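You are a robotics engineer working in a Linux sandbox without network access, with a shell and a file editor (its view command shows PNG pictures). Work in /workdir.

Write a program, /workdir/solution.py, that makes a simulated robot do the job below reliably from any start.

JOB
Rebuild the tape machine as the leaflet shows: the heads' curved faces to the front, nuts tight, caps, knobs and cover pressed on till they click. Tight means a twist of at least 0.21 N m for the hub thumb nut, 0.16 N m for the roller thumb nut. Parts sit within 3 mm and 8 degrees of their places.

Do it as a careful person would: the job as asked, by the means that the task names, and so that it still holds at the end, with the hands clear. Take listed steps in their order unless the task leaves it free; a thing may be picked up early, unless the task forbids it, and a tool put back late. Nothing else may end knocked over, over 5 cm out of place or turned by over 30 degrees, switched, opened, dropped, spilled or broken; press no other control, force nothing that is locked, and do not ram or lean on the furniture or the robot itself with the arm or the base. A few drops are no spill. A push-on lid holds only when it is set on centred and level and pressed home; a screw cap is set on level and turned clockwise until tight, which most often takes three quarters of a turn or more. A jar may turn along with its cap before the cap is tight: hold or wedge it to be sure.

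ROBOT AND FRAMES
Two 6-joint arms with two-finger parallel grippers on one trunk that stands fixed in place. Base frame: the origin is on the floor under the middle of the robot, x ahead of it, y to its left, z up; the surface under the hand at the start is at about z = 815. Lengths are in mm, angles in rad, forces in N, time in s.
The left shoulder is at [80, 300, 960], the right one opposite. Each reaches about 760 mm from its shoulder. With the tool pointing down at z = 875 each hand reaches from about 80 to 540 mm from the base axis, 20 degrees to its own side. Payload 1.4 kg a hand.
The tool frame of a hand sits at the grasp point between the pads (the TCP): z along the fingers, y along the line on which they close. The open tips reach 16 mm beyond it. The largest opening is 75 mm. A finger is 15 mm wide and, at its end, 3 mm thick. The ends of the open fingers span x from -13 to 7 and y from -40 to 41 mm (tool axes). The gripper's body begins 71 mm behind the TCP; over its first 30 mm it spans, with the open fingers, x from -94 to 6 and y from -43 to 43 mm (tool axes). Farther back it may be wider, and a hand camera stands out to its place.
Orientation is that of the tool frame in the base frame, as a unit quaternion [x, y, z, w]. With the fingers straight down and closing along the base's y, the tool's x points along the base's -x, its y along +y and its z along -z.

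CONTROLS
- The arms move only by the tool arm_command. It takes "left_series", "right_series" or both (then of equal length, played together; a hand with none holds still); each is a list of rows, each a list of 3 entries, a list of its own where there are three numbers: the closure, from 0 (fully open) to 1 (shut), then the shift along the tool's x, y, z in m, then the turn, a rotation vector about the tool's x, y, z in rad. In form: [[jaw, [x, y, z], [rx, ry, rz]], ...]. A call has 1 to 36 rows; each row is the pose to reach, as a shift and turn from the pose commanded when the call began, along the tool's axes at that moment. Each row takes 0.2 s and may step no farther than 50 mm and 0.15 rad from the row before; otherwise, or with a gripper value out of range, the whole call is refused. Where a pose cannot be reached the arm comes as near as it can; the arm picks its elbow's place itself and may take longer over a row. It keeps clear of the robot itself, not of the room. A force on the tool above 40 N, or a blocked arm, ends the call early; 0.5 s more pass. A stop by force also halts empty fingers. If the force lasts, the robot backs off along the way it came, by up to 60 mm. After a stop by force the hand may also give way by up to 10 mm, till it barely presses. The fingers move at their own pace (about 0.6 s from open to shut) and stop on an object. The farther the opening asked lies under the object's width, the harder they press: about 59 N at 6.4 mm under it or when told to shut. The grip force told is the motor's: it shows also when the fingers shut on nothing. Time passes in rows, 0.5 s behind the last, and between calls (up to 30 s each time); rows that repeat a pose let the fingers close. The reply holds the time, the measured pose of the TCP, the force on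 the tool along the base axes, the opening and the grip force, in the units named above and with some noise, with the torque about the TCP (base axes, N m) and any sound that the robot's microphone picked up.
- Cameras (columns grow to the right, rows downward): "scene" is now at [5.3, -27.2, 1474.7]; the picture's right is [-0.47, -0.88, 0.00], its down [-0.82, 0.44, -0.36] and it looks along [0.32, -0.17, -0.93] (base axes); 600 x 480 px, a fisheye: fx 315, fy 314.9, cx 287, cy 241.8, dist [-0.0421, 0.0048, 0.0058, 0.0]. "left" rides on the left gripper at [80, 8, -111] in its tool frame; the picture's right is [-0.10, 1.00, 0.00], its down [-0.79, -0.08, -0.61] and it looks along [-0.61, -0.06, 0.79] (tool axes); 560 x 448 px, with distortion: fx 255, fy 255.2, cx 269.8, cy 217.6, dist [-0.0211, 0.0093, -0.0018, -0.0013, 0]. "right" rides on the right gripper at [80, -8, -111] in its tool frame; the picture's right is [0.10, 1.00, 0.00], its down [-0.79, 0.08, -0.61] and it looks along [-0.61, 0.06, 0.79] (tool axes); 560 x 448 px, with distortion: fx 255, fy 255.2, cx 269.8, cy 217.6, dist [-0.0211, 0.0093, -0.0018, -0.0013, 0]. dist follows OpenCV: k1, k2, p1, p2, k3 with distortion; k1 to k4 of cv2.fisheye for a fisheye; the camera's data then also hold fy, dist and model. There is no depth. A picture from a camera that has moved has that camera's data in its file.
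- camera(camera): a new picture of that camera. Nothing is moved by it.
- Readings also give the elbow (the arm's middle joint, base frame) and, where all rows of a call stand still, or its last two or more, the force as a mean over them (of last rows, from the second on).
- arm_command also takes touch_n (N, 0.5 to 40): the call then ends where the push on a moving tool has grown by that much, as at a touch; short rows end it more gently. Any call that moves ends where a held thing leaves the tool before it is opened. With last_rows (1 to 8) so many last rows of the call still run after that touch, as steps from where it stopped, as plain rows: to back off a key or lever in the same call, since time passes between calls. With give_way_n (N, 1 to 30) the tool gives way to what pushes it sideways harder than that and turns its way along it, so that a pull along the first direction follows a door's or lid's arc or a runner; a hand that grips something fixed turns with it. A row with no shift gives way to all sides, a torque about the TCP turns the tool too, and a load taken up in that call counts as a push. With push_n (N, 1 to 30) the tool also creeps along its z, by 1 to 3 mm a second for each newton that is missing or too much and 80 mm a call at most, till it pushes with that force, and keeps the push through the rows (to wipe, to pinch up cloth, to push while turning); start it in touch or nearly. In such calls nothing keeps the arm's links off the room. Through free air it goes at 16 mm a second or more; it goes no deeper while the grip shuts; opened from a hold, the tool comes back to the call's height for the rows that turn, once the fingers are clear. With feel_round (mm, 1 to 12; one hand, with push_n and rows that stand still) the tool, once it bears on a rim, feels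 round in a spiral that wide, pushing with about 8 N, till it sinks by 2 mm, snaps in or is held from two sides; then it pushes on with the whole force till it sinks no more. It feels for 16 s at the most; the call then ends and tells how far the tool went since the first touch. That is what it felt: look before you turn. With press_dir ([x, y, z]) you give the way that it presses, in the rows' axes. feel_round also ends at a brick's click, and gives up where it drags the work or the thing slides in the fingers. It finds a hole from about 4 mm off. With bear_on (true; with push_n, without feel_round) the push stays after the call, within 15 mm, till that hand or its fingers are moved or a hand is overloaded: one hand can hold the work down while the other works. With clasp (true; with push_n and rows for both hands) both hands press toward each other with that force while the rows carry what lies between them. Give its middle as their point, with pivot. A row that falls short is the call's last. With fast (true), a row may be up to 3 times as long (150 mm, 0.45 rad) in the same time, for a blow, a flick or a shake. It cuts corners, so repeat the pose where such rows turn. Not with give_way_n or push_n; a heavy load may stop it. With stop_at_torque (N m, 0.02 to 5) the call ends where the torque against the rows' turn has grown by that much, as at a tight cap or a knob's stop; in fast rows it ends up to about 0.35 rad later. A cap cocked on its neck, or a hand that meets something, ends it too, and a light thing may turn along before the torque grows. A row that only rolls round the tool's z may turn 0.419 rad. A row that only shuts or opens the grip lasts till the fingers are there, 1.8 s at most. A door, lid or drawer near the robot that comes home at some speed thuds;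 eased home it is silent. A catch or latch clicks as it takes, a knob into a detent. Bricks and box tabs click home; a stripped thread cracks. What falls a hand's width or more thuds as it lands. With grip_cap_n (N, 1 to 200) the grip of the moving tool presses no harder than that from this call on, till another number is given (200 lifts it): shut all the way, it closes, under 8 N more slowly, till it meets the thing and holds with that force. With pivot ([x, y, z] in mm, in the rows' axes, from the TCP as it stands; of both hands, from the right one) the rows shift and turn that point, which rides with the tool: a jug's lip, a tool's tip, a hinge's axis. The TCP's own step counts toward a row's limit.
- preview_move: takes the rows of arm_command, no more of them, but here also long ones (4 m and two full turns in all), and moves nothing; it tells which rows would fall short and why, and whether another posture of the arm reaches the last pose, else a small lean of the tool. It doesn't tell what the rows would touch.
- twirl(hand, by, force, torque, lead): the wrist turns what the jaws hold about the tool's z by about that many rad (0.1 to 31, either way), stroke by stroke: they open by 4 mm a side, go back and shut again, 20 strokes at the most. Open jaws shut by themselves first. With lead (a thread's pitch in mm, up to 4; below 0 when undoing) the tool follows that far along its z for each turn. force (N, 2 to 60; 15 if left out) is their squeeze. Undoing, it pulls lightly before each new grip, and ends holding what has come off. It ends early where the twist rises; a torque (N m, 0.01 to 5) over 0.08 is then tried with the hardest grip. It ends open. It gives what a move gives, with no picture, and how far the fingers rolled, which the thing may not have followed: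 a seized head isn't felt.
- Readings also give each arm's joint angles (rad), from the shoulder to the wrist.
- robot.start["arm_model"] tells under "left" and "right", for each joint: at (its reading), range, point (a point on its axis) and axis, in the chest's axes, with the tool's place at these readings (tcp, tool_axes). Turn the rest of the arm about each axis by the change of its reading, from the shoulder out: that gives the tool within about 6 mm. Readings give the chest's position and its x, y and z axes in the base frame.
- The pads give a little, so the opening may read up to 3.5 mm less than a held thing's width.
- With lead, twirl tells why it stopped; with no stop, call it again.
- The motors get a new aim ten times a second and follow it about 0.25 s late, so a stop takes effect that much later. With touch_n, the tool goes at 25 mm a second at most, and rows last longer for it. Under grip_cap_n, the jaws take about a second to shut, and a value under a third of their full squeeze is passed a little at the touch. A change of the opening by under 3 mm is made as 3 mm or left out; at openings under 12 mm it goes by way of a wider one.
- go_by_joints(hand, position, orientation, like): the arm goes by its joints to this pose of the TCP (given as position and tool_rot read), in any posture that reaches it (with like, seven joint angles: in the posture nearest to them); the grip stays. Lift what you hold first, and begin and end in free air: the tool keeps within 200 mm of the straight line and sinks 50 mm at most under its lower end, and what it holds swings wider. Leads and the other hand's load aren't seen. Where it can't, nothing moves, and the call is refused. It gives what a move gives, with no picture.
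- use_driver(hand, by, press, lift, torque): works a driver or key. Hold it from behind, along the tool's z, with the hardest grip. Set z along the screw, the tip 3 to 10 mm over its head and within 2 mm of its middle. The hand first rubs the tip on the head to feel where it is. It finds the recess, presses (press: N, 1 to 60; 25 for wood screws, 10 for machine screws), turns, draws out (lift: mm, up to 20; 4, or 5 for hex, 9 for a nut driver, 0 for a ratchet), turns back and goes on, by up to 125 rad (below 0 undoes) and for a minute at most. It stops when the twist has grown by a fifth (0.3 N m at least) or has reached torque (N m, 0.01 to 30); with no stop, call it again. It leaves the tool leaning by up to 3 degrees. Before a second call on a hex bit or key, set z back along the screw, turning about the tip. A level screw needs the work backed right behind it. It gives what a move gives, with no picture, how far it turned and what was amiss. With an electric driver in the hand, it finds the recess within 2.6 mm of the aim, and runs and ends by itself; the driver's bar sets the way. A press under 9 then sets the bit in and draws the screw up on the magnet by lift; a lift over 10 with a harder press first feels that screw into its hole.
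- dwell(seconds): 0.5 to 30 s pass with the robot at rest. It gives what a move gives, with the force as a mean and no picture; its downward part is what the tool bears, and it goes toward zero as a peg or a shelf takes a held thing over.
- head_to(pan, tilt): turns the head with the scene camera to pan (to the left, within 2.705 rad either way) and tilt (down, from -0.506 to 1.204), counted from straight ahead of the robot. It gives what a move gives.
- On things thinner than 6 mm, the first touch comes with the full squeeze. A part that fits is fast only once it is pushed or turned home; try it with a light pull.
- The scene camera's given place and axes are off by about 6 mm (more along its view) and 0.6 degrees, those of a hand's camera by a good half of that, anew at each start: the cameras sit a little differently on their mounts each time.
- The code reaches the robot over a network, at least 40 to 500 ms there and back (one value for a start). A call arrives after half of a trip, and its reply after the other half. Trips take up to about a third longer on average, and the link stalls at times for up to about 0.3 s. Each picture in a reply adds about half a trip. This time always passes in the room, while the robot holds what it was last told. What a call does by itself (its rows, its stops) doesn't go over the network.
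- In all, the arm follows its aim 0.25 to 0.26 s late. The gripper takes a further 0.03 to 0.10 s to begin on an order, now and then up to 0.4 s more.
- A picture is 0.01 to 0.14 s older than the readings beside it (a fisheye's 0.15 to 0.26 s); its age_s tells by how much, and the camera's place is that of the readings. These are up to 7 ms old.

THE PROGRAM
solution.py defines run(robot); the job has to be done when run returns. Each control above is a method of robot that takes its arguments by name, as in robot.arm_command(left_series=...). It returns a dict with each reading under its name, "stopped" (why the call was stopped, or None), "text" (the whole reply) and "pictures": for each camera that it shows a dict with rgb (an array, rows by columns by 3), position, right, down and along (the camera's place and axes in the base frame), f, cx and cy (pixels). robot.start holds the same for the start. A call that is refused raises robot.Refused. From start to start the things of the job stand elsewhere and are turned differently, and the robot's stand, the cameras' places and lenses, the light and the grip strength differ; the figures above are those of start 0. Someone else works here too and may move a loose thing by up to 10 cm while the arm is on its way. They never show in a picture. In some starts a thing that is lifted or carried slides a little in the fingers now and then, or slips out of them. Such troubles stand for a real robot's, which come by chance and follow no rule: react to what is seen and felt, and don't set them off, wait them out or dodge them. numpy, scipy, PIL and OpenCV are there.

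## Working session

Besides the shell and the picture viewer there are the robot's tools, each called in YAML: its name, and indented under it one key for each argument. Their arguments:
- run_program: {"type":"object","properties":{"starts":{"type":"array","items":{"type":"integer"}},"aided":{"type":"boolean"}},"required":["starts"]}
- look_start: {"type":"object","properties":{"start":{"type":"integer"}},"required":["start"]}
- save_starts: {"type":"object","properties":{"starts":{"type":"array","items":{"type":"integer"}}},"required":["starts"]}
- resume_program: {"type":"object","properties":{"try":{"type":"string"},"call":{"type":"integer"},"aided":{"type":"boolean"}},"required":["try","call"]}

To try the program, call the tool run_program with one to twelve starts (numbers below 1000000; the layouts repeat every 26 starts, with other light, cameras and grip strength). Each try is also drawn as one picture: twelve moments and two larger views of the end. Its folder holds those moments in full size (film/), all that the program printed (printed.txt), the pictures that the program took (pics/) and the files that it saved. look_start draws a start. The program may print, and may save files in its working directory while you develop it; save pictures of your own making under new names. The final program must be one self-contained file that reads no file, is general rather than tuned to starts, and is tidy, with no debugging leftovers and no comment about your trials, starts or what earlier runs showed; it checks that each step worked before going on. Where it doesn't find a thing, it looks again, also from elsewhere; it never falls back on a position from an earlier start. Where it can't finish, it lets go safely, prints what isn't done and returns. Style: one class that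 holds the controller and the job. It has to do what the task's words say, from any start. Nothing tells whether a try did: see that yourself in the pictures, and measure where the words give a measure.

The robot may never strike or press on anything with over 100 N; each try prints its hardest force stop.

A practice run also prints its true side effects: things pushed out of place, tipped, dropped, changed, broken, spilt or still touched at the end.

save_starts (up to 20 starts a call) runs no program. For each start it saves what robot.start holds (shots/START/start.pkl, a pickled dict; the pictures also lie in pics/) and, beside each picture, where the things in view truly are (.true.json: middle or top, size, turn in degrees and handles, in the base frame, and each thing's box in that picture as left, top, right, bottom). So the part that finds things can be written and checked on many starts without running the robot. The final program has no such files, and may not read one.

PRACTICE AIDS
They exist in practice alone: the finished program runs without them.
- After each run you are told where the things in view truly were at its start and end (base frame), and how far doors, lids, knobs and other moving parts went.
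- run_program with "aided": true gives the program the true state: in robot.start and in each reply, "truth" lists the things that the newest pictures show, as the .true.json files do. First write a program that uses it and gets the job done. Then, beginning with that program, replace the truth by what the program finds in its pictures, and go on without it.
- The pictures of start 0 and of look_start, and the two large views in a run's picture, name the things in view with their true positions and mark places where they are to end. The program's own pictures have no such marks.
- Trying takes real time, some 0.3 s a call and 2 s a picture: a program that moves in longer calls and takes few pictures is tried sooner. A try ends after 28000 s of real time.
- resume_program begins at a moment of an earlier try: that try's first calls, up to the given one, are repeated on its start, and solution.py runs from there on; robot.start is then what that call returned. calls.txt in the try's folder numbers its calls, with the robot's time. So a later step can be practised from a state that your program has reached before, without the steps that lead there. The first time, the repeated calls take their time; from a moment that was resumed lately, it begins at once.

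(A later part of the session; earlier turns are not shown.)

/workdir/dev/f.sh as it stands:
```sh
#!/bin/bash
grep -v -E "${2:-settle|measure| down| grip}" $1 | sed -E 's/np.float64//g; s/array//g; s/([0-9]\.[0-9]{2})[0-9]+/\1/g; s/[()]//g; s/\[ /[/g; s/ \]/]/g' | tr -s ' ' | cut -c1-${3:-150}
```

```bash
cd /workdir/dev; cat src/75_rake.py; cat e10.py; cat aid.py
```

```text
    # ------------------------------------------------------------------------------------------------- awkward parts
    # Some parts stand where no hand can grip them: far behind the deck, or in the gap before it.  They are pushed into
    # the open with the head cover, held by one end, before anything is fitted.

    def awkwardness(self, kind, places):
        """How far places on the table are from the open ground beside the deck, where a hand has room and reach."""
        behind_tabs = (places[:, 0] > DECK_HALF[0]) * np.clip((150 - np.abs(places[:, 1])) / 15, 0, 1)
        return (np.maximum(DECK_HALF[1] + 75 - np.abs(places[:, 1]), 0) + 2 * np.maximum(self.reaches(places).min(0) - 630, 0)
                + np.maximum(220 - carried(self.deck, places)[:, 0], 0) + 6 * behind_tabs * np.maximum(146 + kind.radius - places[:, 0], 0))

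    def rake_holds(self):
        """Each hand with each hold that it could have on the rake, and what a push is worth after getting that hold."""
        options = [(arm, inverse(arm.load.in_hand), 1.0) for arm in self.arms.values() if arm.load]
        return options + [(arm, rake_hold(pitch), 0.7 if arm.load else 0.6 if pitch == RAKE_PITCHES[0] else 0.45)
                          for arm in self.arms.values() for pitch in RAKE_PITCHES]

    def best_push(self, part):
        """The straight push with the head cover that helps a part most, or None."""
        kind, cover, best = part.kind, self.loose_parts(COVER)[0], Record(score=0.0, arm=None)
        solids = [solid for solid in self.solids(without=part) if solid not in part_solids(COVER, cover.pose)]
        stances, costs = rake_stances(kind)
        lengths = np.arange(0, 301, 15.0)
        for turn in about(2, HEADINGS):
            way = turn[:, 0]
            places = part.pose[:3, 3] + np.outer(lengths, way)
            gaps = distances(places + 2 * UP, [solid for solid in solids if solid[7] > TABLE], 60) - (kind.box or [kind.radius])[0]
            free = (gaps > min(gaps[0], 6) - 1.5) & self.on_table(places, 25)
            gains = self.awkwardness(kind, places[:1]) - self.awkwardness(kind, places) - 0.2 * lengths
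            gains = gains[:np.argmin(np.r_[True, free[1:], False])]
            for arm, hold, worth in self.rake_holds():
                load = carried(inverse(hold), part_hull(COVER))
                starts = pose(places[0] - way * (kind.radius + RAKE_LEAD), turn) @ stances @ hold
                alive, least = np.flatnonzero(worth * gains.max() / (1 + 0.12 * costs) > best.score), np.full(len(starts), 7.0)
                for i, move in [(0, height * UP) for height in (0, 30, 60)] + [(i, way * (lengths[i] + RAKE_LEAD)) for i in range(1, len(gains))]:
                    angles = angles_for(arm, pose(move) @ starts[alive])
                    angles, alive = (a[joint_room(arm, angles) > 0.02] for a in (angles, alive))
                    if len(alive):
                        near = solids + part_solids(kind, part.pose) * (i == 0)
                        least[alive] = np.minimum(least[alive], self.clearance(arm, angles, RAKE_WIDTH, near, load, 7))
                        alive = alive[least[alive] > 1]
                    if not len(alive):
                        break
                    scores = worth * (gains[i] - 8) / (1 + 0.12 * costs[alive] + 0.03 * (7 - least[alive]) ** 2)
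                    if scores.max() > best.score:
                        j = alive[np.argmax(scores)]
                        best = Record(score=scores.max(), arm=arm, hold=hold, ready=worth == 1, way=way, length=min(lengths[i], 135),
                                      frame=starts[j] @ inverse(hold), gap=least[j])
        return best if best.arm else None

    def rake_costs(self, arm, frames, solids):
        """What it costs a hand to take the cover, lying at each of some poses, by the one end and by the other."""
        tools = (frames[:, None] @ pose(axes=about(2, [0, np.pi])) @ rake_hold(RAKE_PITCHES[0])).reshape(-1, 4, 4)
        return self.rate(arm, tools, np.tile(35 * UP, (len(tools), 1)), RAKE_WIDTH + 14, solids).reshape(-1, 2)

    def take_rake(self, arm):
        """Make one move toward having the head cover in a hand, held by its end."""
        cover = self.loose_parts(COVER)[0]
        if cover.in_hand is not None:
            self.stow(next(other for other in self.arms.values() if other.load), raker=arm)
            return
        costs = self.rake_costs(arm, cover.pose[None], self.solids(without=cover))[0]
        say('== rake',arm.hand,self.robot.t,len(self.robot.log),cover.pose[:3,3].round(),costs.min()) #DBG
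        if costs.min() > 9 + 4 * cover.moves:
            self.set_aside(cover, raker=arm)
            return
        cover.pose = cover.pose @ pose(axes=about(2, np.pi * np.argmin(costs)))
        pick = Record(arm=arm, hold=rake_hold(RAKE_PITCHES[0]), out=35 * UP, width=RAKE_WIDTH, opening=RAKE_WIDTH + 14,
                      blind=False, shift=0, square=True)
        if self.approach(cover, pick):
            self.pick_up(cover, pick)

    def angle_rake(self, arm, pitch):
        """Change the cover's angle in the fingers: stand its end on something and swing the hand round the loosened grip."""
        cover, solids = arm.load, self.solids()

        def swing(stands):
            holds = inverse(cover.in_hand)
            turns = np.linspace(0, pitch_of(holds) - pitch, 6)
            return stands[..., None, :, :] @ holds @ pose(PAD, about(1, turns)) @ pose(-PAD)

        upright = pose(axes=about(2, HEADINGS[::2]) @ about(0, np.pi / 2)) @ pose((0, COVER.box[1], -COVER.height / 2))
        stands = (pose(self.free_spots(28, solids, self.tool(arm)[:3, 3], count=30)[:, None]) @ upright).reshape(-1, 4, 4)
        tools = swing(stands)[:, ::5].reshape(-1, 4, 4)
        costs = self.rate(arm, tools, np.tile(20 * UP, (len(tools), 1)), arm.opening, solids).reshape(-1, 2).sum(1)
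        stand = stands[np.argmin(costs)]
        say('== angle',arm.hand,self.robot.t,len(self.robot.log),pitch_of(inverse(cover.in_hand)).round(2),pitch,stand[:3,3].round(),costs.min()) #DBG
        if costs.min() == np.inf:
            raise Trouble("there is no room to stand the head cover on its end")
        self.use(arm)
        self.travel(arm, raised(stand @ inverse(cover.in_hand), 14))
        self.measure_held(self.look(arm), cover)
        tools = swing(stand)
        self.shift(arm, raised(tools[0], -PECK_DEPTH), 8)
        try:
            self.follow(arm, angles_for(arm, arm.bias @ raised(tools, -PECK_DEPTH - 4)), 12, grip_cap_n=10)
        finally:
            self.set_jaw(arm, 0, grip_cap_n=200)
        say('  swung',(self.tool(arm)-tools[-1])[:3,3],arm.force,arm.opening,self.check(cover)) #DBG
        cover.in_hand = inverse(tools[-1]) @ stand
        self.move_straight(arm, raised(self.aimed(arm), 45), 12)
        self.measure_held(self.look(arm), cover)

    def push_part(self, part, push):
        """Let the rake down behind a part, push that along the table, and look where it has got to."""
        arm, cover, planned = push.arm, push.arm.load, part.pose
        self.use(arm)
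        self.travel(arm, raised(push.frame @ push.hold, 35))
        view = self.look(arm)
        self.measure_held(view, cover)
        self.observe(view)
        start = pose((part.pose - planned)[:3, 3]) @ push.frame @ inverse(cover.in_hand)
        if part not in self.parts or np.linalg.norm((start - push.frame @ push.hold)[:3, 3]) > 4 + push.gap:
            return
        self.settle(arm, raised(start, 30), 1.5)
        self.shift(arm, start, 10)
        say('  lowered',(start-self.tool(arm))[:3,3],arm.force) #DBG
        lowered = self.distance_to(arm, start) < 7
        for length in np.linspace(0, push.length + RAKE_LEAD, 2 + int(push.length / 40)) if lowered else ():
            self.shift(arm, pose(push.way * length) @ start, 10)
            part.pose = pose(push.way * max(length - RAKE_LEAD, 0)) @ planned
            say('  pushed',length,(pose(push.way*length)@start-self.tool(arm))[:3,3],arm.force) #DBG
            if self.distance_to(arm, pose(push.way * length) @ start) > 10:
                break
        self.move_straight(arm, pose(12 * UP - 5 * lowered * push.way) @ self.relaxed(arm), 10, wait=False)
        part.sharpness = 0.0
        view = self.look_at(part, arm)
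        self.measure_held(view, cover)
        self.observe(view)
        if not lowered:
            raise Trouble(f"the head cover did not come down behind the {part.kind.name}")

    def stow(self, arm, **options):
        """Stand the held part in a waiting place."""
        part = arm.load
        if pitch_of(inverse(part.in_hand)) < RAKE_PITCHES[0] - 0.1 and part.kind is COVER:
            self.angle_rake(arm, RAKE_PITCHES[0])
        frames, onward = self.waiting_places(part, pose(SEATS[part.kind.name][0]), **options)
        self.use(arm)
        self.put_down(arm, self.best_put(arm, inverse(part.in_hand), arm.width, frames, part.kind.height + 10, self.solids(), onward).frame)

    def set_aside(self, part, **options):
        """Move a part to a waiting place."""
        picks = self.picks(part.kind, part.pose, self.solids(without=part))
        plan = self.relay_move(part, picks, pose(SEATS[part.kind.name][0]), **options)
        say('== aside',part.kind.name,self.robot.t,len(self.robot.log),part.pose[:2,3].round(),plan.pick and (plan.pick.arm.hand,round(plan.pick.cost,1),round(plan.cost,1),plan.frame[:3,3])) #DBG
        if plan.pick is None:
            raise Trouble(f"no hand can take hold of the {part.kind.name}")
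        if self.approach(part, plan.pick):
            self.pick_up(part, plan.pick)
            self.put_down(plan.pick.arm, plan.frame)

    def bring_out(self, part):
        """Make one move toward having an awkward part in the open."""
        holder = next((arm for arm in self.arms.values() if arm.load), None)
        if part.sharpness < 0.6:
            self.observe(self.look_at(part))
            part.sharpness = max(part.sharpness, 0.6)
            return
        if not holder and part.failures < 2 and self.picks(part.kind, part.pose, self.solids(without=part), 14):
            self.set_aside(part, panel=False)
            return
        push = part.kind is not COVER and self.loose_parts(COVER) and self.best_push(part)
        say('== push',part.kind.name,self.robot.t,len(self.robot.log),part.pose[:2,3].round(),push and (push.arm.hand,pitch_of(push.hold).round(2),push.ready,push.way[:2],push.length,round(push.score),push.gap.round(1),push.frame[:3,1].round(2))) #DBG
        if push and push.ready:
            self.push_part(part, push)
        elif push and push.arm is holder:
            self.angle_rake(holder, pitch_of(push.hold))
        elif push:
            self.take_rake(push.arm)
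        else:
            part.failures += 1
            neighbours = [other for other in self.loose_parts(*KINDS.values()) if other is not part and other.handy
                          and other.in_hand is None and np.linalg.norm((other.pose - part.pose)[:3, 3]) < 130]
            if neighbours and part.failures > 1:
                if holder:
                    self.stow(holder, panel=False)
                self.set_aside(min(neighbours, key=lambda other: np.linalg.norm((other.pose - part.pose)[:3, 3])), panel=False)

    def clear_awkward_parts(self):
        """Bring every part that no hand could take well at its turn into the open."""
        for _ in range(60):
            parts = [part for part in self.loose_parts(*KINDS.values()) if not part.handy and part.in_hand is None and part.failures < 5]
            for part in parts:
                part.handy = bool(self.picks(part.kind, part.pose, self.solids_at_turn(part), HANDY_COST))
            part = min((part for part in parts if not part.handy), key=lambda part: part.failures, default=None)
            try:
                if part:
                    self.bring_out(part)
                elif any(len(self.loose_parts(kind)) < self.wanted(kind) for kind in KINDS.values()):
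                    self.take_stock(*KINDS.values())
                else:
                    break
            except Trouble as trouble:
                say('  TROUBLE',self.robot.t,trouble) #DBG
                if not part:
                    break
                part.failures += 1
                self.recover(trouble, keep=COVER)
        self.recover(None, panel=False)
def experiment(robot):
    global print,LIMIT
    real=print; print=lambda *a:None; LIMIT=1100
    J=TapeMachineJob(robot); set_layout(J,robot); J.get_ready(); say('READY',robot.t,J.layout[0],report(J))
    J.clear_awkward_parts(); dump(J,'ready'); left=[(p.kind.name,p.pose[:2,3].round().tolist()) for p in J.parts if not p.handy]
    for a in J.arms.values(): J.park(a)
    J.look_with_head(np.arctan2(*J.deck[1::-1,3]),1.0); say('END',robot.t,left); real(left)
LAYOUTS={0: ((425.0, -225.0), [('reel table', 605.0, 68.0, -28.0), ('hub adaptor', 612.0, -172.0, 7.0), ('guide roller', 621.0, 226.0, 146.0), ('reel table', 520.0, -666.0, 110.0), ('guide roller', 508.0, -557.0, 87.0), ('erase head', 471.0, 115.0, -110.0), ('record head', 407.0, 95.0, -17.0), ('playback head', 255.0, -28.0, 125.0), ('capstan sleeve', 319.0, 255.0, 105.0), ('hub thumb nut', 418.0, 0.0, -101.0), ('roller cap', 520.0, 131.0, -78.0), ('level knob', 468.0, 68.0, -52.0), ('hub thumb nut', 460.0, -453.0, -87.0), ('roller cap', 409.0, -516.0, -104.0), ('level knob', 307.0, -665.0, -102.0), ('head cover', 284.0, -527.0, -61.0), ('pinch roller', 590.0, -508.0, 29.0), ('roller thumb nut', 259.0, -423.0, -116.0), ('leaflet', 777.0, -340.0, -92.0), ('hub adaptor', 579.0, -265.0, 34.0)]), 1: ((475.0, -275.0), [('reel table', 314.0, 97.0, 26.0), ('hub adaptor', 698.0, 139.0, -23.0), ('guide roller', 342.0, -13.0, -95.0), ('reel table', 654.0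, -186.0, -106.0), ('hub adaptor', 655.0, -320.0, -74.0), ('guide roller', 329.0, -713.0, -53.0), ('erase head', 414.0, 71.0, -78.0), ('record head', 300.0, -80.0, -91.0), ('playback head', 542.0, -44.0, -84.0), ('capstan sleeve', 533.0, 237.0, 85.0), ('pinch roller', 429.0, -526.0, -41.0), ('hub thumb nut', 418.0, -56.0, -118.0), ('roller cap', 521.0, 141.0, -51.0), ('level knob', 448.0, 167.0, -7.0), ('hub thumb nut', 616.0, -487.0, -78.0), ('roller cap', 540.0, -747.0, 154.0), ('level knob', 346.0, -655.0, 81.0), ('head cover', 349.0, -566.0, -68.0), ('roller thumb nut', 431.0, -584.0, -73.0), ('leaflet', 840.0, -302.0, -84.0)]), 2: ((325.0, -125.0), [('reel table', 512.0, -80.0, 25.0), ('hub adaptor', 409.0, 302.0, 154.0), ('guide roller', 184.0, 133.0, 154.0), ('reel table', 513.0, -222.0, 64.0), ('hub adaptor', 439.0, -400.0, 98.0), ('guide roller', 520.0, -556.0, 4.0), ('erase head', 206.0, 190.0, -122.0), ('record head', 261.0, 203.0, -64.0), ('playback head', 294.0, 93.0, -122.0), ('capstan sleeve', 169.0, 14.0, -9.0), ('hub thumb nut', 415.0, 149.0, -79.0), ('roller cap', 281.0, 298.0, -102.0), ('level knob', 193.0, 236.0, 103< truncated 6540 characters >6.0), ('playback head', 284.0, 353.0, -56.0), ('capstan sleeve', 374.0, 300.0, -120.0), ('pinch roller', 324.0, -402.0, 70.0), ('hub thumb nut', 331.0, 291.0, -93.0), ('roller cap', 413.0, 492.0, 66.0), ('level knob', 235.0, 459.0, 169.0), ('hub thumb nut', 370.0, -154.0, -104.0), ('roller cap', 476.0, -354.0, -87.0), ('level knob', 394.0, -300.0, -17.0), ('head cover', 214.0, -254.0, -94.0), ('roller thumb nut', 310.0, -192.0, -43.0), ('alignment tape spool', 750.0, 572.0, 180.0), ('leaflet', 696.0, 145.0, -75.0), ('alignment tape spool', 750.0, -408.0, 180.0)]), 11: ((425.0, 25.0), [('reel table', 609.0, 82.0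, -127.0), ('hub adaptor', 507.0, 495.0, 86.0), ('guide roller', 615.0, 236.0, 136.0), ('reel table', 565.0, -336.0, -137.0), ('hub adaptor', 525.0, -466.0, 99.0), ('guide roller', 394.0, -468.0, 0.0), ('erase head', 305.0, 238.0, -79.0), ('record head', 394.0, 335.0, -41.0), ('playback head', 238.0, 250.0, -89.0), ('capstan sleeve', 329.0, 380.0, 131.0), ('pinch roller', 599.0, -34.0, 171.0), ('hub thumb nut', 360.0, 253.0, -102.0), ('roller cap', 517.0, 382.0, -116.0), ('level knob', 349.0, 302.0, -85.0), ('hub thumb nut', 420.0, -243.0, -75.0), ('roller cap', 377.0, -383.0, 165.0), ('level knob', 424.0, -311.0, 104.0), ('head cover', 311.0, -275.0, -126.0), ('roller thumb nut', 482.0, -316.0, -29.0), ('alignment tape spool', 800.0, 522.0, 180.0), ('leaflet', 787.0, 121.0, -86.0), ('alignment tape spool', 800.0, -458.0, 180.0)]), 12: ((425.0, -75.0), [('reel table', 493.0, 375.0, 57.0), ('hub adaptor', 649.0, 175.0, -111.0), ('guide roller', 629.0, -32.0, -158.0), ('reel table', 621.0, -342.0, 124.0), ('hub adaptor', 280.0, -529.0, -133.0), ('guide roller', 638.0, -131.0, 64.0), ('erase head', 355.0, 247.0, -8.0), ('record head', 294.0, 196.0, -146.0), ('playback head', 391.0, 181.0, -129.0), ('capstan sleeve', 497.0, 175.0, -121.0), ('pinch roller', 263.0, -261.0, 117.0), ('hub thumb nut', 566.0, 143.0, -102.0), ('roller cap', 355.0, 334.0, -33.0), ('level knob', 488.0, 256.0, -88.0), ('hub thumb nut', 529.0, -336.0, -5.0), ('roller cap', 385.0, -479.0, -136.0), ('level knob', 428.0, -360.0, -75.0), ('head cover', 290.0, -360.0, -81.0), ('roller thumb nut', 387.0, -425.0, -81.0), ('alignment tape spool', 800.0, 422.0, 180.0), ('leaflet', 798.0, -98.0, -90.0), ('alignment tape spool', 800.0, -558.0, 180.0)]), 13: ((425.0, 125.0), [('reel table', 724.0, 388.0, 163.0), ('hub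 adaptor', 271.0, 533.0, -53.0), ('guide roller', 249.0, 211.0, 110.0), ('reel table', 628.0, -258.0, -72.0), ('hub adaptor', 495.0, -254.0, 9.0), ('guide roller', 574.0, -186.0, 71.0), ('erase head', 249.0, 331.0, -104.0), ('record head', 356.0, 445.0, -127.0), ('playback head', 326.0, 362.0, -143.0), ('capstan sleeve', 270.0, 422.0, 77.0), ('pinch roller', 282.0, 50.0, -105.0), ('hub thumb nut', 433.0, 404.0, -109.0), ('roller cap', 480.0, 531.0, -82.0), ('level knob', 429.0, 497.0, -100.0), ('hub thumb nut', 480.0, -181.0, -77.0), ('roller cap', 364.0, -220.0, -31.0), ('level knob', 328.0, -268.0, -78.0), ('head cover', 301.0, -168.0, -85.0), ('roller thumb nut', 388.0, -158.0, -123.0), ('alignment tape spool', 800.0, 622.0, -180.0), ('leaflet', 731.0, 66.0, -90.0), ('alignment tape spool', 800.0, -358.0, -180.0)]), 14: ((475.0, 25.0), [('reel table', 701.0, 257.0, 85.0), ('hub adaptor', 401.0, 534.0, -30.0), ('guide roller', 382.0, 372.0, 127.0), ('reel table', 650.0, -159.0, -112.0), ('hub adaptor', 476.0, -487.0, 9.0), ('guide roller', 598.0, -334.0, -125.0), ('erase head', 457.0, 385.0, -72.0), ('record head', 302.0, 265.0, -78.0), ('playback head', 435.0, 300.0, -73.0), ('capstan sleeve', 391.0, 300.0, 21.0), ('pinch roller', 313.0, -4.0, -124.0), ('roller cap', 610.0, 449.0, -121.0), ('level knob', 423.0, 463.0, -55.0), ('hub thumb nut', 538.0, -240.0, -110.0), ('roller cap', 465.0, -229.0, -37.0), ('level knob', 316.0, -317.0, -12.0), ('hub thumb nut', 524.0, 307.0, 69.0), ('head cover', 393.0, -281.0, -101.0), ('roller thumb nut', 408.0, -195.0, -94.0), ('leaflet', 819.0, -22.0, -90.0), ('alignment tape spool', 850.0, -458.0, -180.0)]), 15: ((425.0, 25.0), [('reel table', 597.0, 113.0, -162.0), ('hub adaptor', 362.0, 515.0, -156.0), ('guide roller', 297.0, 415.0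, -66.0), ('reel table', 614.0, -218.0, 154.0), ('hub adaptor', 473.0, -475.0, -14.0), ('guide roller', 516.0, -273.0, 100.0), ('erase head', 359.0, 345.0, 26.0), ('record head', 294.0, 296.0, -57.0), ('playback head', 261.0, 152.0, -169.0), ('pinch roller', 280.0, -68.0, -24.0), ('hub thumb nut', 524.0, 299.0, -116.0), ('roller cap', 505.0, 364.0, -62.0), ('level knob', 470.0, 284.0, 88.0), ('hub thumb nut', 418.0, -222.0, -124.0), ('roller cap', 349.0, -419.0, -61.0), ('level knob', 260.0, -362.0, -64.0), ('capstan sleeve', 515.0, 252.0, -27.0), ('head cover', 333.0, -252.0, -121.0), ('roller thumb nut', 425.0, -348.0, 108.0), ('alignment tape spool', 800.0, -458.0, 180.0), ('leaflet', 800.0, 57.0, -87.0)]), 16: ((525.0, -125.0), [('reel table', 727.0, 194.0, 107.0), ('hub adaptor', 644.0, 387.0, -50.0), ('guide roller', 544.0, 228.0, 36.0), ('reel table', 665.0, -542.0, 11.0), ('hub adaptor', 381.0, -253.0, -173.0), ('guide roller', 345.0, -406.0, -53.0), ('erase head', 407.0, 195.0, -59.0), ('record head', 377.0, 120.0, -61.0), ('playback head', 464.0, 125.0, -48.0), ('capstan sleeve', 489.0, 356.0, -12.0), ('pinch roller', 389.0, -547.0, 160.0), ('hub thumb nut', 584.0, 164.0, -91.0), ('roller cap', 430.0, 289.0, -66.0), ('level knob', 410.0, 243.0, 4.0), ('roller cap', 570.0, -455.0, -81.0), ('level knob', 462.0, -563.0, -69.0), ('hub thumb nut', 621.0, -373.0, -88.0), ('head cover', 416.0, -391.0, -108.0), ('roller thumb nut', 489.0, -385.0, -50.0), ('leaflet', 830.0, -83.0, -81.0)]), 17: ((475.0, 125.0), [('reel table', 656.0, 255.0, -16.0), ('hub adaptor', 343.0, 573.0, 75.0), ('guide roller', 469.0, 640.0, -107.0), ('reel table', 615.0, -159.0, 132.0), ('hub adaptor', 347.0, -389.0, 112.0), ('guide roller', 656.0, -279.0, 16.0), ('erase head', 352.0, 446.0, 14.0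), ('record head', 428.0, 465.0, -109.0), ('playback head', 400.0, 396.0, -110.0), ('capstan sleeve', 311.0, 325.0, 117.0), ('pinch roller', 591.0, -332.0, -114.0), ('hub thumb nut', 508.0, 406.0, -72.0), ('roller cap', 404.0, 522.0, -79.0), ('level knob', 307.0, 496.0, -118.0), ('hub thumb nut', 419.0, -158.0, -90.0), ('roller cap', 437.0, -268.0, -107.0), ('level knob', 314.0, -288.0, -86.0), ('head cover', 328.0, -141.0, -94.0), ('roller thumb nut', 416.0, -218.0, -80.0), ('leaflet', 831.0, 126.0, -87.0), ('alignment tape spool', 850.0, -358.0, 180.0)]), 18: ((425.0, 75.0), [('reel table', 628.0, 219.0, 68.0), ('hub adaptor', 655.0, 367.0, 44.0), ('guide roller', 590.0, 291.0, -153.0), ('reel table', 636.0, 74.0, 148.0), ('hub adaptor', 625.0, -377.0, -13.0), ('guide roller', 482.0, -321.0, -170.0), ('erase head', 283.0, 388.0, 166.0), ('record head', 259.0, 261.0, 101.0), ('playback head', 388.0, 305.0, -98.0), ('capstan sleeve', 548.0, 549.0, 8.0), ('pinch roller', 396.0, -397.0, 32.0), ('hub thumb nut', 496.0, 367.0, -11.0), ('roller cap', 443.0, 432.0, -118.0), ('level knob', 340.0, 375.0, 17.0), ('hub thumb nut', 504.0, -179.0, -53.0), ('roller cap', 540.0, -316.0, 116.0), ('level knob', 370.0, -256.0, -83.0), ('head cover', 281.0, -218.0, -73.0), ('roller thumb nut', 359.0, -165.0, -80.0), ('alignment tape spool', 800.0, 572.0, -180.0), ('leaflet', 806.0, 119.0, -89.0), ('alignment tape spool', 800.0, -408.0, -180.0)]), 19: ((475.0, 225.0), [('hub adaptor', 492.0, 577.0, 0.0), ('guide roller', 417.0, 688.0, 16.0), ('reel table', 655.0, 70.0, 64.0), ('hub adaptor', 315.0, 98.0, -153.0), ('guide roller', 334.0, -174.0, 141.0), ('erase head', 422.0, 534.0, -116.0), ('record head', 319.0, 529.0, -75.0), ('playback head', 348.0, 461.0, 159.0), ('capstan sleeve', 304.0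, 617.0, 147.0), ('hub thumb nut', 570.0, 461.0, -115.0), ('level knob', 364.0, 581.0, -71.0), ('hub thumb nut', 584.0, -75.0, -125.0), ('roller cap', 570.0, -147.0, -53.0), ('level knob', 430.0, -175.0, -92.0), ('head cover', 367.0, -97.0, -164.0), ('roller thumb nut', 487.0, -112.0, -96.0), ('reel table', 648.0, 383.0, -49.0), ('roller cap', 583.0, 543.0, -125.0), ('leaflet', 839.0, 245.0, -92.0), ('pinch roller', 627.0, 286.0, 51.0), ('alignment tape spool', 850.0, -258.0, -180.0)]), 20: ((375.0, -25.0), [('reel table', 449.0, 352.0, -121.0), ('hub adaptor', 250.0, 394.0, -87.0), ('reel table', 572.0, -385.0, 176.0), ('hub adaptor', 219.0, -436.0, 94.0), ('guide roller', 557.0, -206.0, -67.0), ('erase head', 263.0, 292.0, -111.0), ('record head', 294.0, 188.0, -116.0), ('playback head', 232.0, 210.0, -169.0), ('capstan sleeve', 388.0, 457.0, -116.0), ('pinch roller', 396.0, -506.0, 152.0), ('hub thumb nut', 313.0, 273.0, -102.0), ('roller cap', 373.0, 390.0, -84.0), ('level knob', 410.0, 283.0, 15.0), ('hub thumb nut', 495.0, -275.0, -128.0), ('roller cap', 496.0, -437.0, -88.0), ('level knob', 403.0, -298.0, -93.0), ('guide roller', 522.0, 271.0, 83.0), ('head cover', 300.0, -331.0, -89.0), ('roller thumb nut', 218.0, -249.0, -78.0), ('alignment tape spool', 750.0, 472.0, 180.0), ('leaflet', 722.0, -118.0, -93.0), ('alignment tape spool', 750.0, -508.0, 180.0)]), 21: ((425.0, -225.0), [('reel table', 504.0, 239.0, 118.0), ('hub adaptor', 287.0, 164.0, 31.0), ('guide roller', 480.0, 12.0, -44.0), ('reel table', 606.0, -545.0, 113.0), ('guide roller', 309.0, -602.0, -58.0), ('erase head', 306.0, 90.0, 155.0), ('record head', 422.0, 106.0, -106.0), ('playback head', 323.0, -5.0, -88.0), ('capstan sleeve', 294.0, -195.0, 80.0), ('pinch roller', 389.0, -479.0, -113.0), ('hub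 thumb nut', 600.0, -59.0, 82.0), ('roller cap', 420.0, 235.0, -72.0), ('level knob', 389.0, 180.0, -107.0), ('hub thumb nut', 519.0, -477.0, -109.0), ('roller cap', 346.0, -689.0, -118.0), ('level knob', 277.0, -661.0, 98.0), ('head cover', 279.0, -496.0, -109.0), ('roller thumb nut', 454.0, -552.0, -109.0), ('medium diffuser block', 430.0, 883.0, -89.0), ('alignment tape spool', 800.0, 272.0, 180.0), ('leaflet', 783.0, -349.0, -85.0), ('hub adaptor', 584.0, -320.0, -106.0)]), 22: ((425.0, 75.0), [('reel table', 546.0, 498.0, -174.0), ('hub adaptor', 643.0, 337.0, -148.0), ('guide roller', 272.0, 483.0, 43.0), ('reel table', 646.0, -220.0, -82.0), ('hub adaptor', 509.0, -206.0, -82.0), ('guide roller', 376.0, -382.0, -112.0), ('erase head', 370.0, 384.0, 72.0), ('record head', 286.0, 310.0, -67.0), ('playback head', 337.0, 315.0, -99.0), ('capstan sleeve', 246.0, 244.0, 95.0), ('pinch roller', 608.0, -74.0, 30.0), ('hub thumb nut', 564.0, 303.0, -99.0), ('roller cap', 430.0, 504.0, -125.0), ('level knob', 336.0, 450.0, -123.0), ('hub thumb nut', 450.0, -183.0, -89.0), ('roller cap', 304.0, -248.0, -119.0), ('roller thumb nut', 366.0, -239.0, 162.0), ('alignment tape spool', 800.0, 572.0, -180.0), ('leaflet', 800.0, 3.0, -88.0), ('level knob', 262.0, -340.0, -60.0), ('head cover', 252.0, -250.0, -93.0), ('alignment tape spool', 800.0, -408.0, -180.0)]), 23: ((525.0, 75.0), [('reel table', 364.0, 139.0, 111.0), ('hub adaptor', 372.0, 255.0, -168.0), ('guide roller', 796.0, 403.0, -179.0), ('reel table', 711.0, 91.0, 130.0), ('hub adaptor', 385.0, -363.0, -63.0), ('guide roller', 549.0, -385.0, -14.0), ('erase head', 359.0, 395.0, -86.0), ('record head', 374.0, 346.0, -106.0), ('playback head', 466.0, 358.0, -71.0), ('pinch roller', 709.0, -417.0, 149.0), ('hub thumb nut',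 545.0, 390.0, -63.0), ('level knob', 422.0, 469.0, -15.0), ('hub thumb nut', 634.0, -197.0, -118.0), ('roller cap', 510.0, -307.0, 19.0), ('level knob', 556.0, -242.0, -84.0), ('head cover', 399.0, -259.0, -91.0), ('roller cap', 609.0, 349.0, -154.0), ('roller thumb nut', 471.0, -258.0, 18.0), ('capstan sleeve', 441.0, 280.0, -172.0), ('leaflet', 886.0, 98.0, -92.0)]), 24: ((425.0, -225.0), [('reel table', 621.0, 23.0, 164.0), ('hub adaptor', 425.0, 277.0, 155.0), ('guide roller', 293.0, 245.0, 168.0), ('reel table', 536.0, -670.0, -130.0), ('hub adaptor', 280.0, -679.0, -105.0), ('guide roller', 586.0, -476.0, 72.0), ('erase head', 397.0, 74.0, -91.0), ('record head', 248.0, 35.0, -59.0), ('playback head', 340.0, -7.0, -99.0), ('capstan sleeve', 526.0, 183.0, 96.0), ('pinch roller', 559.0, -577.0, 47.0), ('hub thumb nut', 538.0, 4.0, -106.0), ('roller cap', 323.0, 139.0, -51.0), ('level knob', 489.0, 113.0, -114.0), ('hub thumb nut', 525.0, -500.0, -68.0), ('roller cap', 428.0, -622.0, 73.0), ('level knob', 442.0, -519.0, 42.0), ('head cover', 267.0, -549.0, -78.0), ('roller thumb nut', 351.0, -598.0, -90.0)]), 25: ((375.0, 125.0), [('reel table', 528.0, 603.0, 18.0), ('hub adaptor', 548.0, 348.0, 19.0), ('guide roller', 427.0, 414.0, -126.0), ('reel table', 544.0, -129.0, -85.0), ('hub adaptor', 601.0, -337.0, 65.0), ('guide roller', 380.0, -370.0, -46.0), ('erase head', 356.0, 489.0, -57.0), ('record head', 245.0, 438.0, 150.0), ('playback head', 415.0, 338.0, -76.0), ('capstan sleeve', 193.0, 264.0, 79.0), ('pinch roller', 233.0, 137.0, -156.0), ('hub thumb nut', 366.0, 375.0, -107.0), ('roller cap', 487.0, 485.0, -92.0), ('level knob', 425.0, 551.0, -76.0), ('hub thumb nut', 410.0, -179.0, -105.0), ('roller cap', 490.0, -263.0, -49.0), ('level knob', 349.0, -228.0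, -135.0), ('head cover', 237.0, -211.0, -111.0), ('roller thumb nut', 344.0, -107.0, -90.0)])}
def aided_setup(J,robot):
    T=robot.start['truth']
    n=max(LAYOUTS,key=lambda n:sum(any(t['name']==u[0] and abs(t['centre'][0]-u[1])+abs(t['centre'][1]-u[2])<4 for u in LAYOUTS[n][1]) for t in T))
    d,T=LAYOUTS[n]; d=(d[0]-1,d[1]-3); J.true_deck=np.r_[d,815.]; say('layout',n,d)
    for name,x,y,yaw in T:
        F=pose((x-d[0],y-d[1],TABLE),about(2,np.radians(yaw+90)))
        if name in KINDS: J.parts.append(new_part(KINDS[name],F))
        if name=='leaflet':
            for k in range(5):
                c=F[:3,3]+F[:3,0]*(k*12.); J.fixtures.append(block(*c[:2],96-k*12,210,TABLE,TABLE+53*(k+1),heading_of(F)))
def truth_of(J,robot,name,near):
    c=[t for t in robot.last.get('truth',[]) if t['name']==name]
    if not c: return None
    t=min(c,key=lambda t:np.linalg.norm(t['centre']-J.true_deck-near))
    return (np.array(t['centre'])-J.true_deck-(0,0,KINDS[name].height/2)-near),t['yaw'],t['tilt']
def warm_up(J,a):
    f=carried(a.base,a.foot[None])[0]; az=np.arctan2(-f[1],-f[0]); dist=np.hypot(*f[:2])
    for (r,sw,z,pitch,turn) in [(min(dist,480),az,150,.3,0),(min(dist-30,440),az,120,.1,-.7*a.side),(min(dist-60,400),az,120,-0.1,.7*a.side)]:
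        p=np.r_[f[:2]+r*np.array([np.cos(sw),np.sin(sw)]),z]
        for k in range(10):
            q=angles_for(a,pose(p,tool_axes(sw+turn,pitch+k*.06)))
            if joint_room(a,q)>0.03: break
        J.move_joints(a,q); v=J.look(a); say(a.hand,v.fit and (v.fit.hits,v.fit.seen),len(a.finger_sightings))
def extra(r): return ' | '.join(l for l in r['text'].split('\n') if not any(l.startswith(p) for p in('time','left_','right_','chest','head pan','truth','left joints','right joints')))[:200]
```

```bash
cd /workdir/dev; for n in 6 9; do echo "=== $n"; ./f.sh ../runs/026_start$n/out.txt 'XXXX' 170 | head -70; done
```

```text
=== 6
READY 75.6 6 EXTRA reel table[-202 -308]; EXTRA reel table[-204 -489]
== push record head 75.6 28 [-153. 172.] 'left', -1.45, False, [-0.13, 0.99], 105.0, 27, 7.0, [0.02, -0.12, 0.99]
== rake left 75.6 28 [-156. -263. -75.] inf
== aside head cover 75.6 28 [-156. -263.] 'right', 4.8, 35.1, [140., -440., -75.]
 measure 29 False [0.6 1.2 0.5] [0.1 -2.1 -0.1 -0. -0.] 132 135
 settle [4.83 -8.01 -7.52]
 settle [-0.19 -0.38 2.09]
 measure 32 False [2.4 1.7 1.5] [-0.2 0.8 0. 0. -0.] 121 131
 down [-0.79 1.61 -1. ]
 grip 42.5 47.8 [-2.26 -0.02 -4.79]
 held 35 False [-0.7 -1.6 -1.8] [15.2 -9.6 -2.8 0.3] 92 135 
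== push record head 132.0 38 [-153. 172.] 'left', -1.45, False, [-0.13, 0.99], 105.0, 27, 7.0, [0.02, -0.12, 0.99]
== rake left 132.0 38 [142. -441. -75.] inf
== aside head cover 132.0 38 [142. -441.] 'right', 0.0, 30.0, [ 60., -420., -75.]
 measure 39 False [5. 5.4 7.5] [1.2 4.5 0.3 -0. 0.] 100 100
 settle [2.13 0.01 -7.51]
 settle [1.58 -1.08 1.7]
 measure 42 False [5.1 5.8 7.7] [0. 0.2 -0.5 0. -0.] 100 100
 down [-0.14 0.07 -2.29]
 grip 40.3 41.0 [-0.85 -0.62 0.44]
 held 45 False [0.4 -0. 0.] [-0.7 -0. -0.2 -0.1] 92 100 
== push record head 165.2 48 [-153. 172.] 'left', -1.45, False, [-0.13, 0.99], 105.0, 27, 7.0, [0.02, -0.12, 0.99]
== rake left 165.2 48 [ 61. -420. -75.] inf
== aside head cover 165.2 48 [ 61. -420.] 'right', 0.0, 30.0, [ 60., -420., -75.]
 measure 49 False [3.9 4.8 5.4] [0.9 3.9 0.4 0. 0.] 96 100
 settle [0.74 0.52 -6.07]
 settle [-0.68 -0.28 3.64]
 measure 52 False [4. 5.1 5.5] [-0.5 -1.1 -0.2 -0. 0.] 100 100
 down [-0.87 0.8 -4.24]
 grip 40.3 41.0 [1.02 -0.98 1.4]
 held 55 False [-0. -0.1 -0.3] [-0.7 0.4 -0.3 -0.1] 91 100 
== push record head 196.6 58 [-153. 172.] 'left', -1.45, False, [-0.13, 0.99], 105.0, 27, 7.0, [0.02, -0.12, 0.99]
== rake left 196.6 58 [ 60. -420. -75.] inf
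== aside head cover 196.6 58 [ 60. -420.] 'right', 0.0, 30.0, [ 60., -420., -75.]
 measure 59 False [3.9 4.8 5.3] [0.5 3.9 0.2 0. 0.] 97 100
 settle [-0.77 0.72 -8.08]
 settle [0.39 -0.25 2.5]
 measure 62 False [4. 5.1 5.5] [-0.2 0. -0.2 0. 0.] 100 100
 down [-0.66 0.62 -1.76]
 grip 40.1 41.0 [0.72 0.04 1.1]
 held 65 False [-0. 0. -0.2] [-0.3 0.1 -0.8 -0.1] 92 100 
== push record head 228.4 68 [-153. 172.] 'left', -1.45, False, [-0.13, 0.99], 105.0, 27, 7.0, [0.02, -0.12, 0.99]
== rake left 228.4 68 [ 60. -420. -75.] inf
== aside head cover 228.4 68 [ 60. -420.] 'right', 0.0, 30.0, [ 60., -420., -75.]
 measure 69 False [3.9 4.8 5.4] [-1.9 5.2 0.3 -0. 0.] 95 100
 settle [-0.22 1.46 -7.17]
 settle [0.94 0.39 2.14]
 measure 72 False [4. 5.1 5.5] [0. 0.1 -0.2 -0. -0.] 100 100
 down [-0.32 0.18 -2.17]
 grip 40.1 41.0 [1.16 0.49 0.86]
 held 75 False [-0.1 0. -0.2] [-0.5 0. -0.4 -0.1] 92 100 
== push record head 258.4 78 [-153. 172.] 'left', -1.45, False, [-0.13, 0.99], 105.0, 27, 7.0, [0.02, -0.12, 0.99]
== rake left 258.4 78 [ 58. -420. -75.] inf
== aside head cover 258.4 78 [ 58. -420.] 'right', 0.0, 30.0, [ 60., -420., -75.]
 measure 79 False [3.9 4.8 5.3] [0.6 4. 0.3 0. 0.] 95 100
 settle [1.88 1.78 -7.01]
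 settle [-0.36 0.38 2.87]
 measure 82 False [4. 5.1 5.5] [0.2 1.1 -0.1 0. -0.] 100 100
 down [-2.14 2.32 -2.3]
 grip 40.3 41.0 [0.56 -0.37 1.33]
 held 85 False [-0.2 -0.1 -0.3] [-0.5 0.2 -0.2 -0.1] 92 100 
== push record head 287.9 88 [-153. 172.] 'left', -1.45, False, [-0.13, 0.99], 105.0, 27, 7.0, [0.02, -0.12, 0.99]
== rake left 287.9 88 [ 61. -420. -75.] inf
== aside head cover 287.9 88 [ 61. -420.] 'right', 0.0, 30.0, [ 60., -420., -75.]
 measure 89 False [3.9 4.8 5.3] [1.6 3.9 0.7 0. 0.] 97 100
 settle [-0.23 1. -6.96]
 settle [0.73 0.73 2.25]
 measure 92 False [4. 5.1 5.5] [0.2 -0.2 -0.5 0. -0.] 100 100
 down [-0.93 1.86 -3.48]
 grip 40.7 41.0 [-0.15 0.27 0.59]
=== 9
READY 68.8 9 MISS reel table[167 -43]; MISS guide roller[149 33]
 search ['guide roller', 'reel table'] 0 3960
 search ['guide roller', 'reel table'] 1 1765
== push reel table 113.3 35 [163. -43.] 'right', -0.62, False, [0.26, -0.97], 75.0, 42, 2.4, [-0.03, 0.12, 0.99]
== rake right 113.3 35 [-127. -355. -75.] 3.19
 measure 38 False [8.5 11.7 7.8] [-4.2 4.1 0.4 -0. 0.] 74 74
 settle [4.56 -4.76 -6.96]
 settle [-1.15 -0.86 4.21]
 settle [0.36 0.13 0.12]
 measure 42 False [9.6 13. 8.2] [-0.3 0.3 -0.2 0. -0.] 71 71
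 down [-2.17 1.66 -1.52]
 grip 40.3 41.0 [0.93 -0.92 0.75]
== push reel table 146.1 44 [163. -43.] 'right', -0.62, True, [0.26, -0.97], 75.0, 63, 1.7, [-0.03, 0.12, 0.99]
 held 45 True [0.2 -0.1 -0.6] [-0. -0.2 -0.8 -0.4] 49 74 
 settle [-0.45 -0.99 -8.14]
 settle [-2.04 1.62 3.91]
 settle [0.52 0.62 4.31]
 settle [0.15 -0.75 -4.4]
 lowered [-3.84 -2.67 -14.56] [-0.8 -1.8 3.]
 held 51 True [0. 0.2 -0.3] [0.1 0.9 -0.4 -0.2] 65 74 
 TROUBLE 174.7 the head cover did not come down behind the reel table
== push guide roller 178.4 54 [150. 35.] 'left', -0.62, False, [0.13, 0.99], 135, 76, 1.3, [0.05, 0.35, 0.94]
 held 56 False [-2.6 0.1 -0.8] [-0. -1.5 1.2 -0.8] 73 74 
== push guide roller 196.5 59 [150. 35.] 'left', -0.62, False, [0.13, 0.99], 135, 76, 1.3, [0.05, 0.35, 0.94]
== rake left 196.5 59 [-122. -317. -75.] inf
== aside head cover 196.5 59 [-122. -317.] 'right', 0.3, 30.3, [-120., -320., -75.]
 measure 60 False [4.1 4.8 3.] [4.1 0.4 -1.7 0. -0.] 100 100
 settle [1.9 1.15 -8.45]
 settle [0.11 -1.52 0.78]
 measure 63 False [4.8 5.3 3.1] [-0.2 -1.3 -0.3 -0. -0.] 91 100
 down [-0.88 -0.63 -0.66]
 grip 40.6 41.0 [-0.79 -0.33 -0.18]
 held 66 True [0.8 -0. -0.5] [-0.2 -2.3 -0.1 -0.5] 89 100 
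== push guide roller 225.1 69 [150. 35.] 'left', -0.62, False, [0.13, 0.99], 135, 76, 1.3, [0.05, 0.35, 0.94]
== rake left 225.1 69 [-120. -321. -75.] inf
== aside head cover 225.1 69 [-120. -321.] 'right', 0.0, 30.0, [-120., -320., -75.]
 measure 70 True [0.4 0.5 0.5] [-0.3 -4.6 0. 0. 0.] 90 100
 settle [1.38 1.31 -7.49]
 settle [0.66 -0.32 2.2]
 measure 73 True [0.7 0.4 0.3] [-0.8 -0.3 -0. -0. -0.] 98 100
 down [-0.76 -0.51 -1.58]
 grip 40.3 41.0 [-0.25 0.58 0.35]
 held 76 True [0.6 -0.1 -0.1] [-0.1 0.5 0.6 -0.2] 93 100 
== push guide roller 249.7 79 [150. 35.] 'left', -0.62, False, [0.13, 0.99], 135, 76, 1.3, [0.05, 0.35, 0.94]
== rake left 249.7 79 [-120. -320. -75.] inf
== aside head cover 249.7 79 [-120. -320.] 'right', 0.0, 30.0, [-120., -300., -75.]
 measure 80 True [0.4 0.4 0.4] [-1. -4.5 0. -0. 0.] 91 100
 settle [-0.95 2.08 -5.5]
 settle [0.78 -0.29 0.67]
 measure 83 True [0.7 0.4 0.3] [-0.2 -0.1 -0. -0. -0.] 96 100
 down [-1.01 -0.31 -1.41]
 grip 40.3 41.0 [0.9 -0.69 1.42]
 held 86 True [-0. -0. -0.2] [0.1 0.8 -0. -0.1] 95 100 
== push guide roller 274.9 89 [150. 35.] 'left', -0.62, False, [0.13, 0.99], 135, 76, 1.3, [0.05, 0.35, 0.94]
== rake left 274.9 89 [-121. -301. -75.] inf
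== aside head cover 274.9 89 [-121. -301.] 'right', 0.0, 30.0, [-120., -300., -75.]
 measure 90 True [0.3 0.4 0.4] [-0.8 4.5 0. 0. 0.] 93 100
 settle [0.89 0.56 -5.55]
 settle [-0.76 0.42 0.49]
 measure 93 True [0.4 0.4 0.3] [0.6 -0.2 -0. 0. -0.] 95 100
 down [-1.33 1.18 -2.08]
 grip 40.3 41.0 [-0.7 0.28 0.29]
 held 96 True [0.1 -0.1 -0.3] [-0.3 0.4 -0. -0.2] 93 100 
== push guide roller 300.1 99 [150. 35.] 'left', -0.62, False, [0.13, 0.99], 135, 76, 1.3, [0.05, 0.35, 0.94]
== rake left 300.1 99 [-121. -301. -75.] inf
== aside head cover 300.1 99 [-121. -301.] 'right', 0.0, 30.0, [-120., -300., -75.]
 measure 100 True [0.3 0.4 0.4] [-0.1 -3.9 0. -0. 0.] 92 100
 settle [-2.03 2.23 -7.66]
 settle [2.91 -0.19 2.62]
 measure 103 True [0.4 0.3 0.3] [0.2 -0.6 0. -0. 0.] 96 100
```

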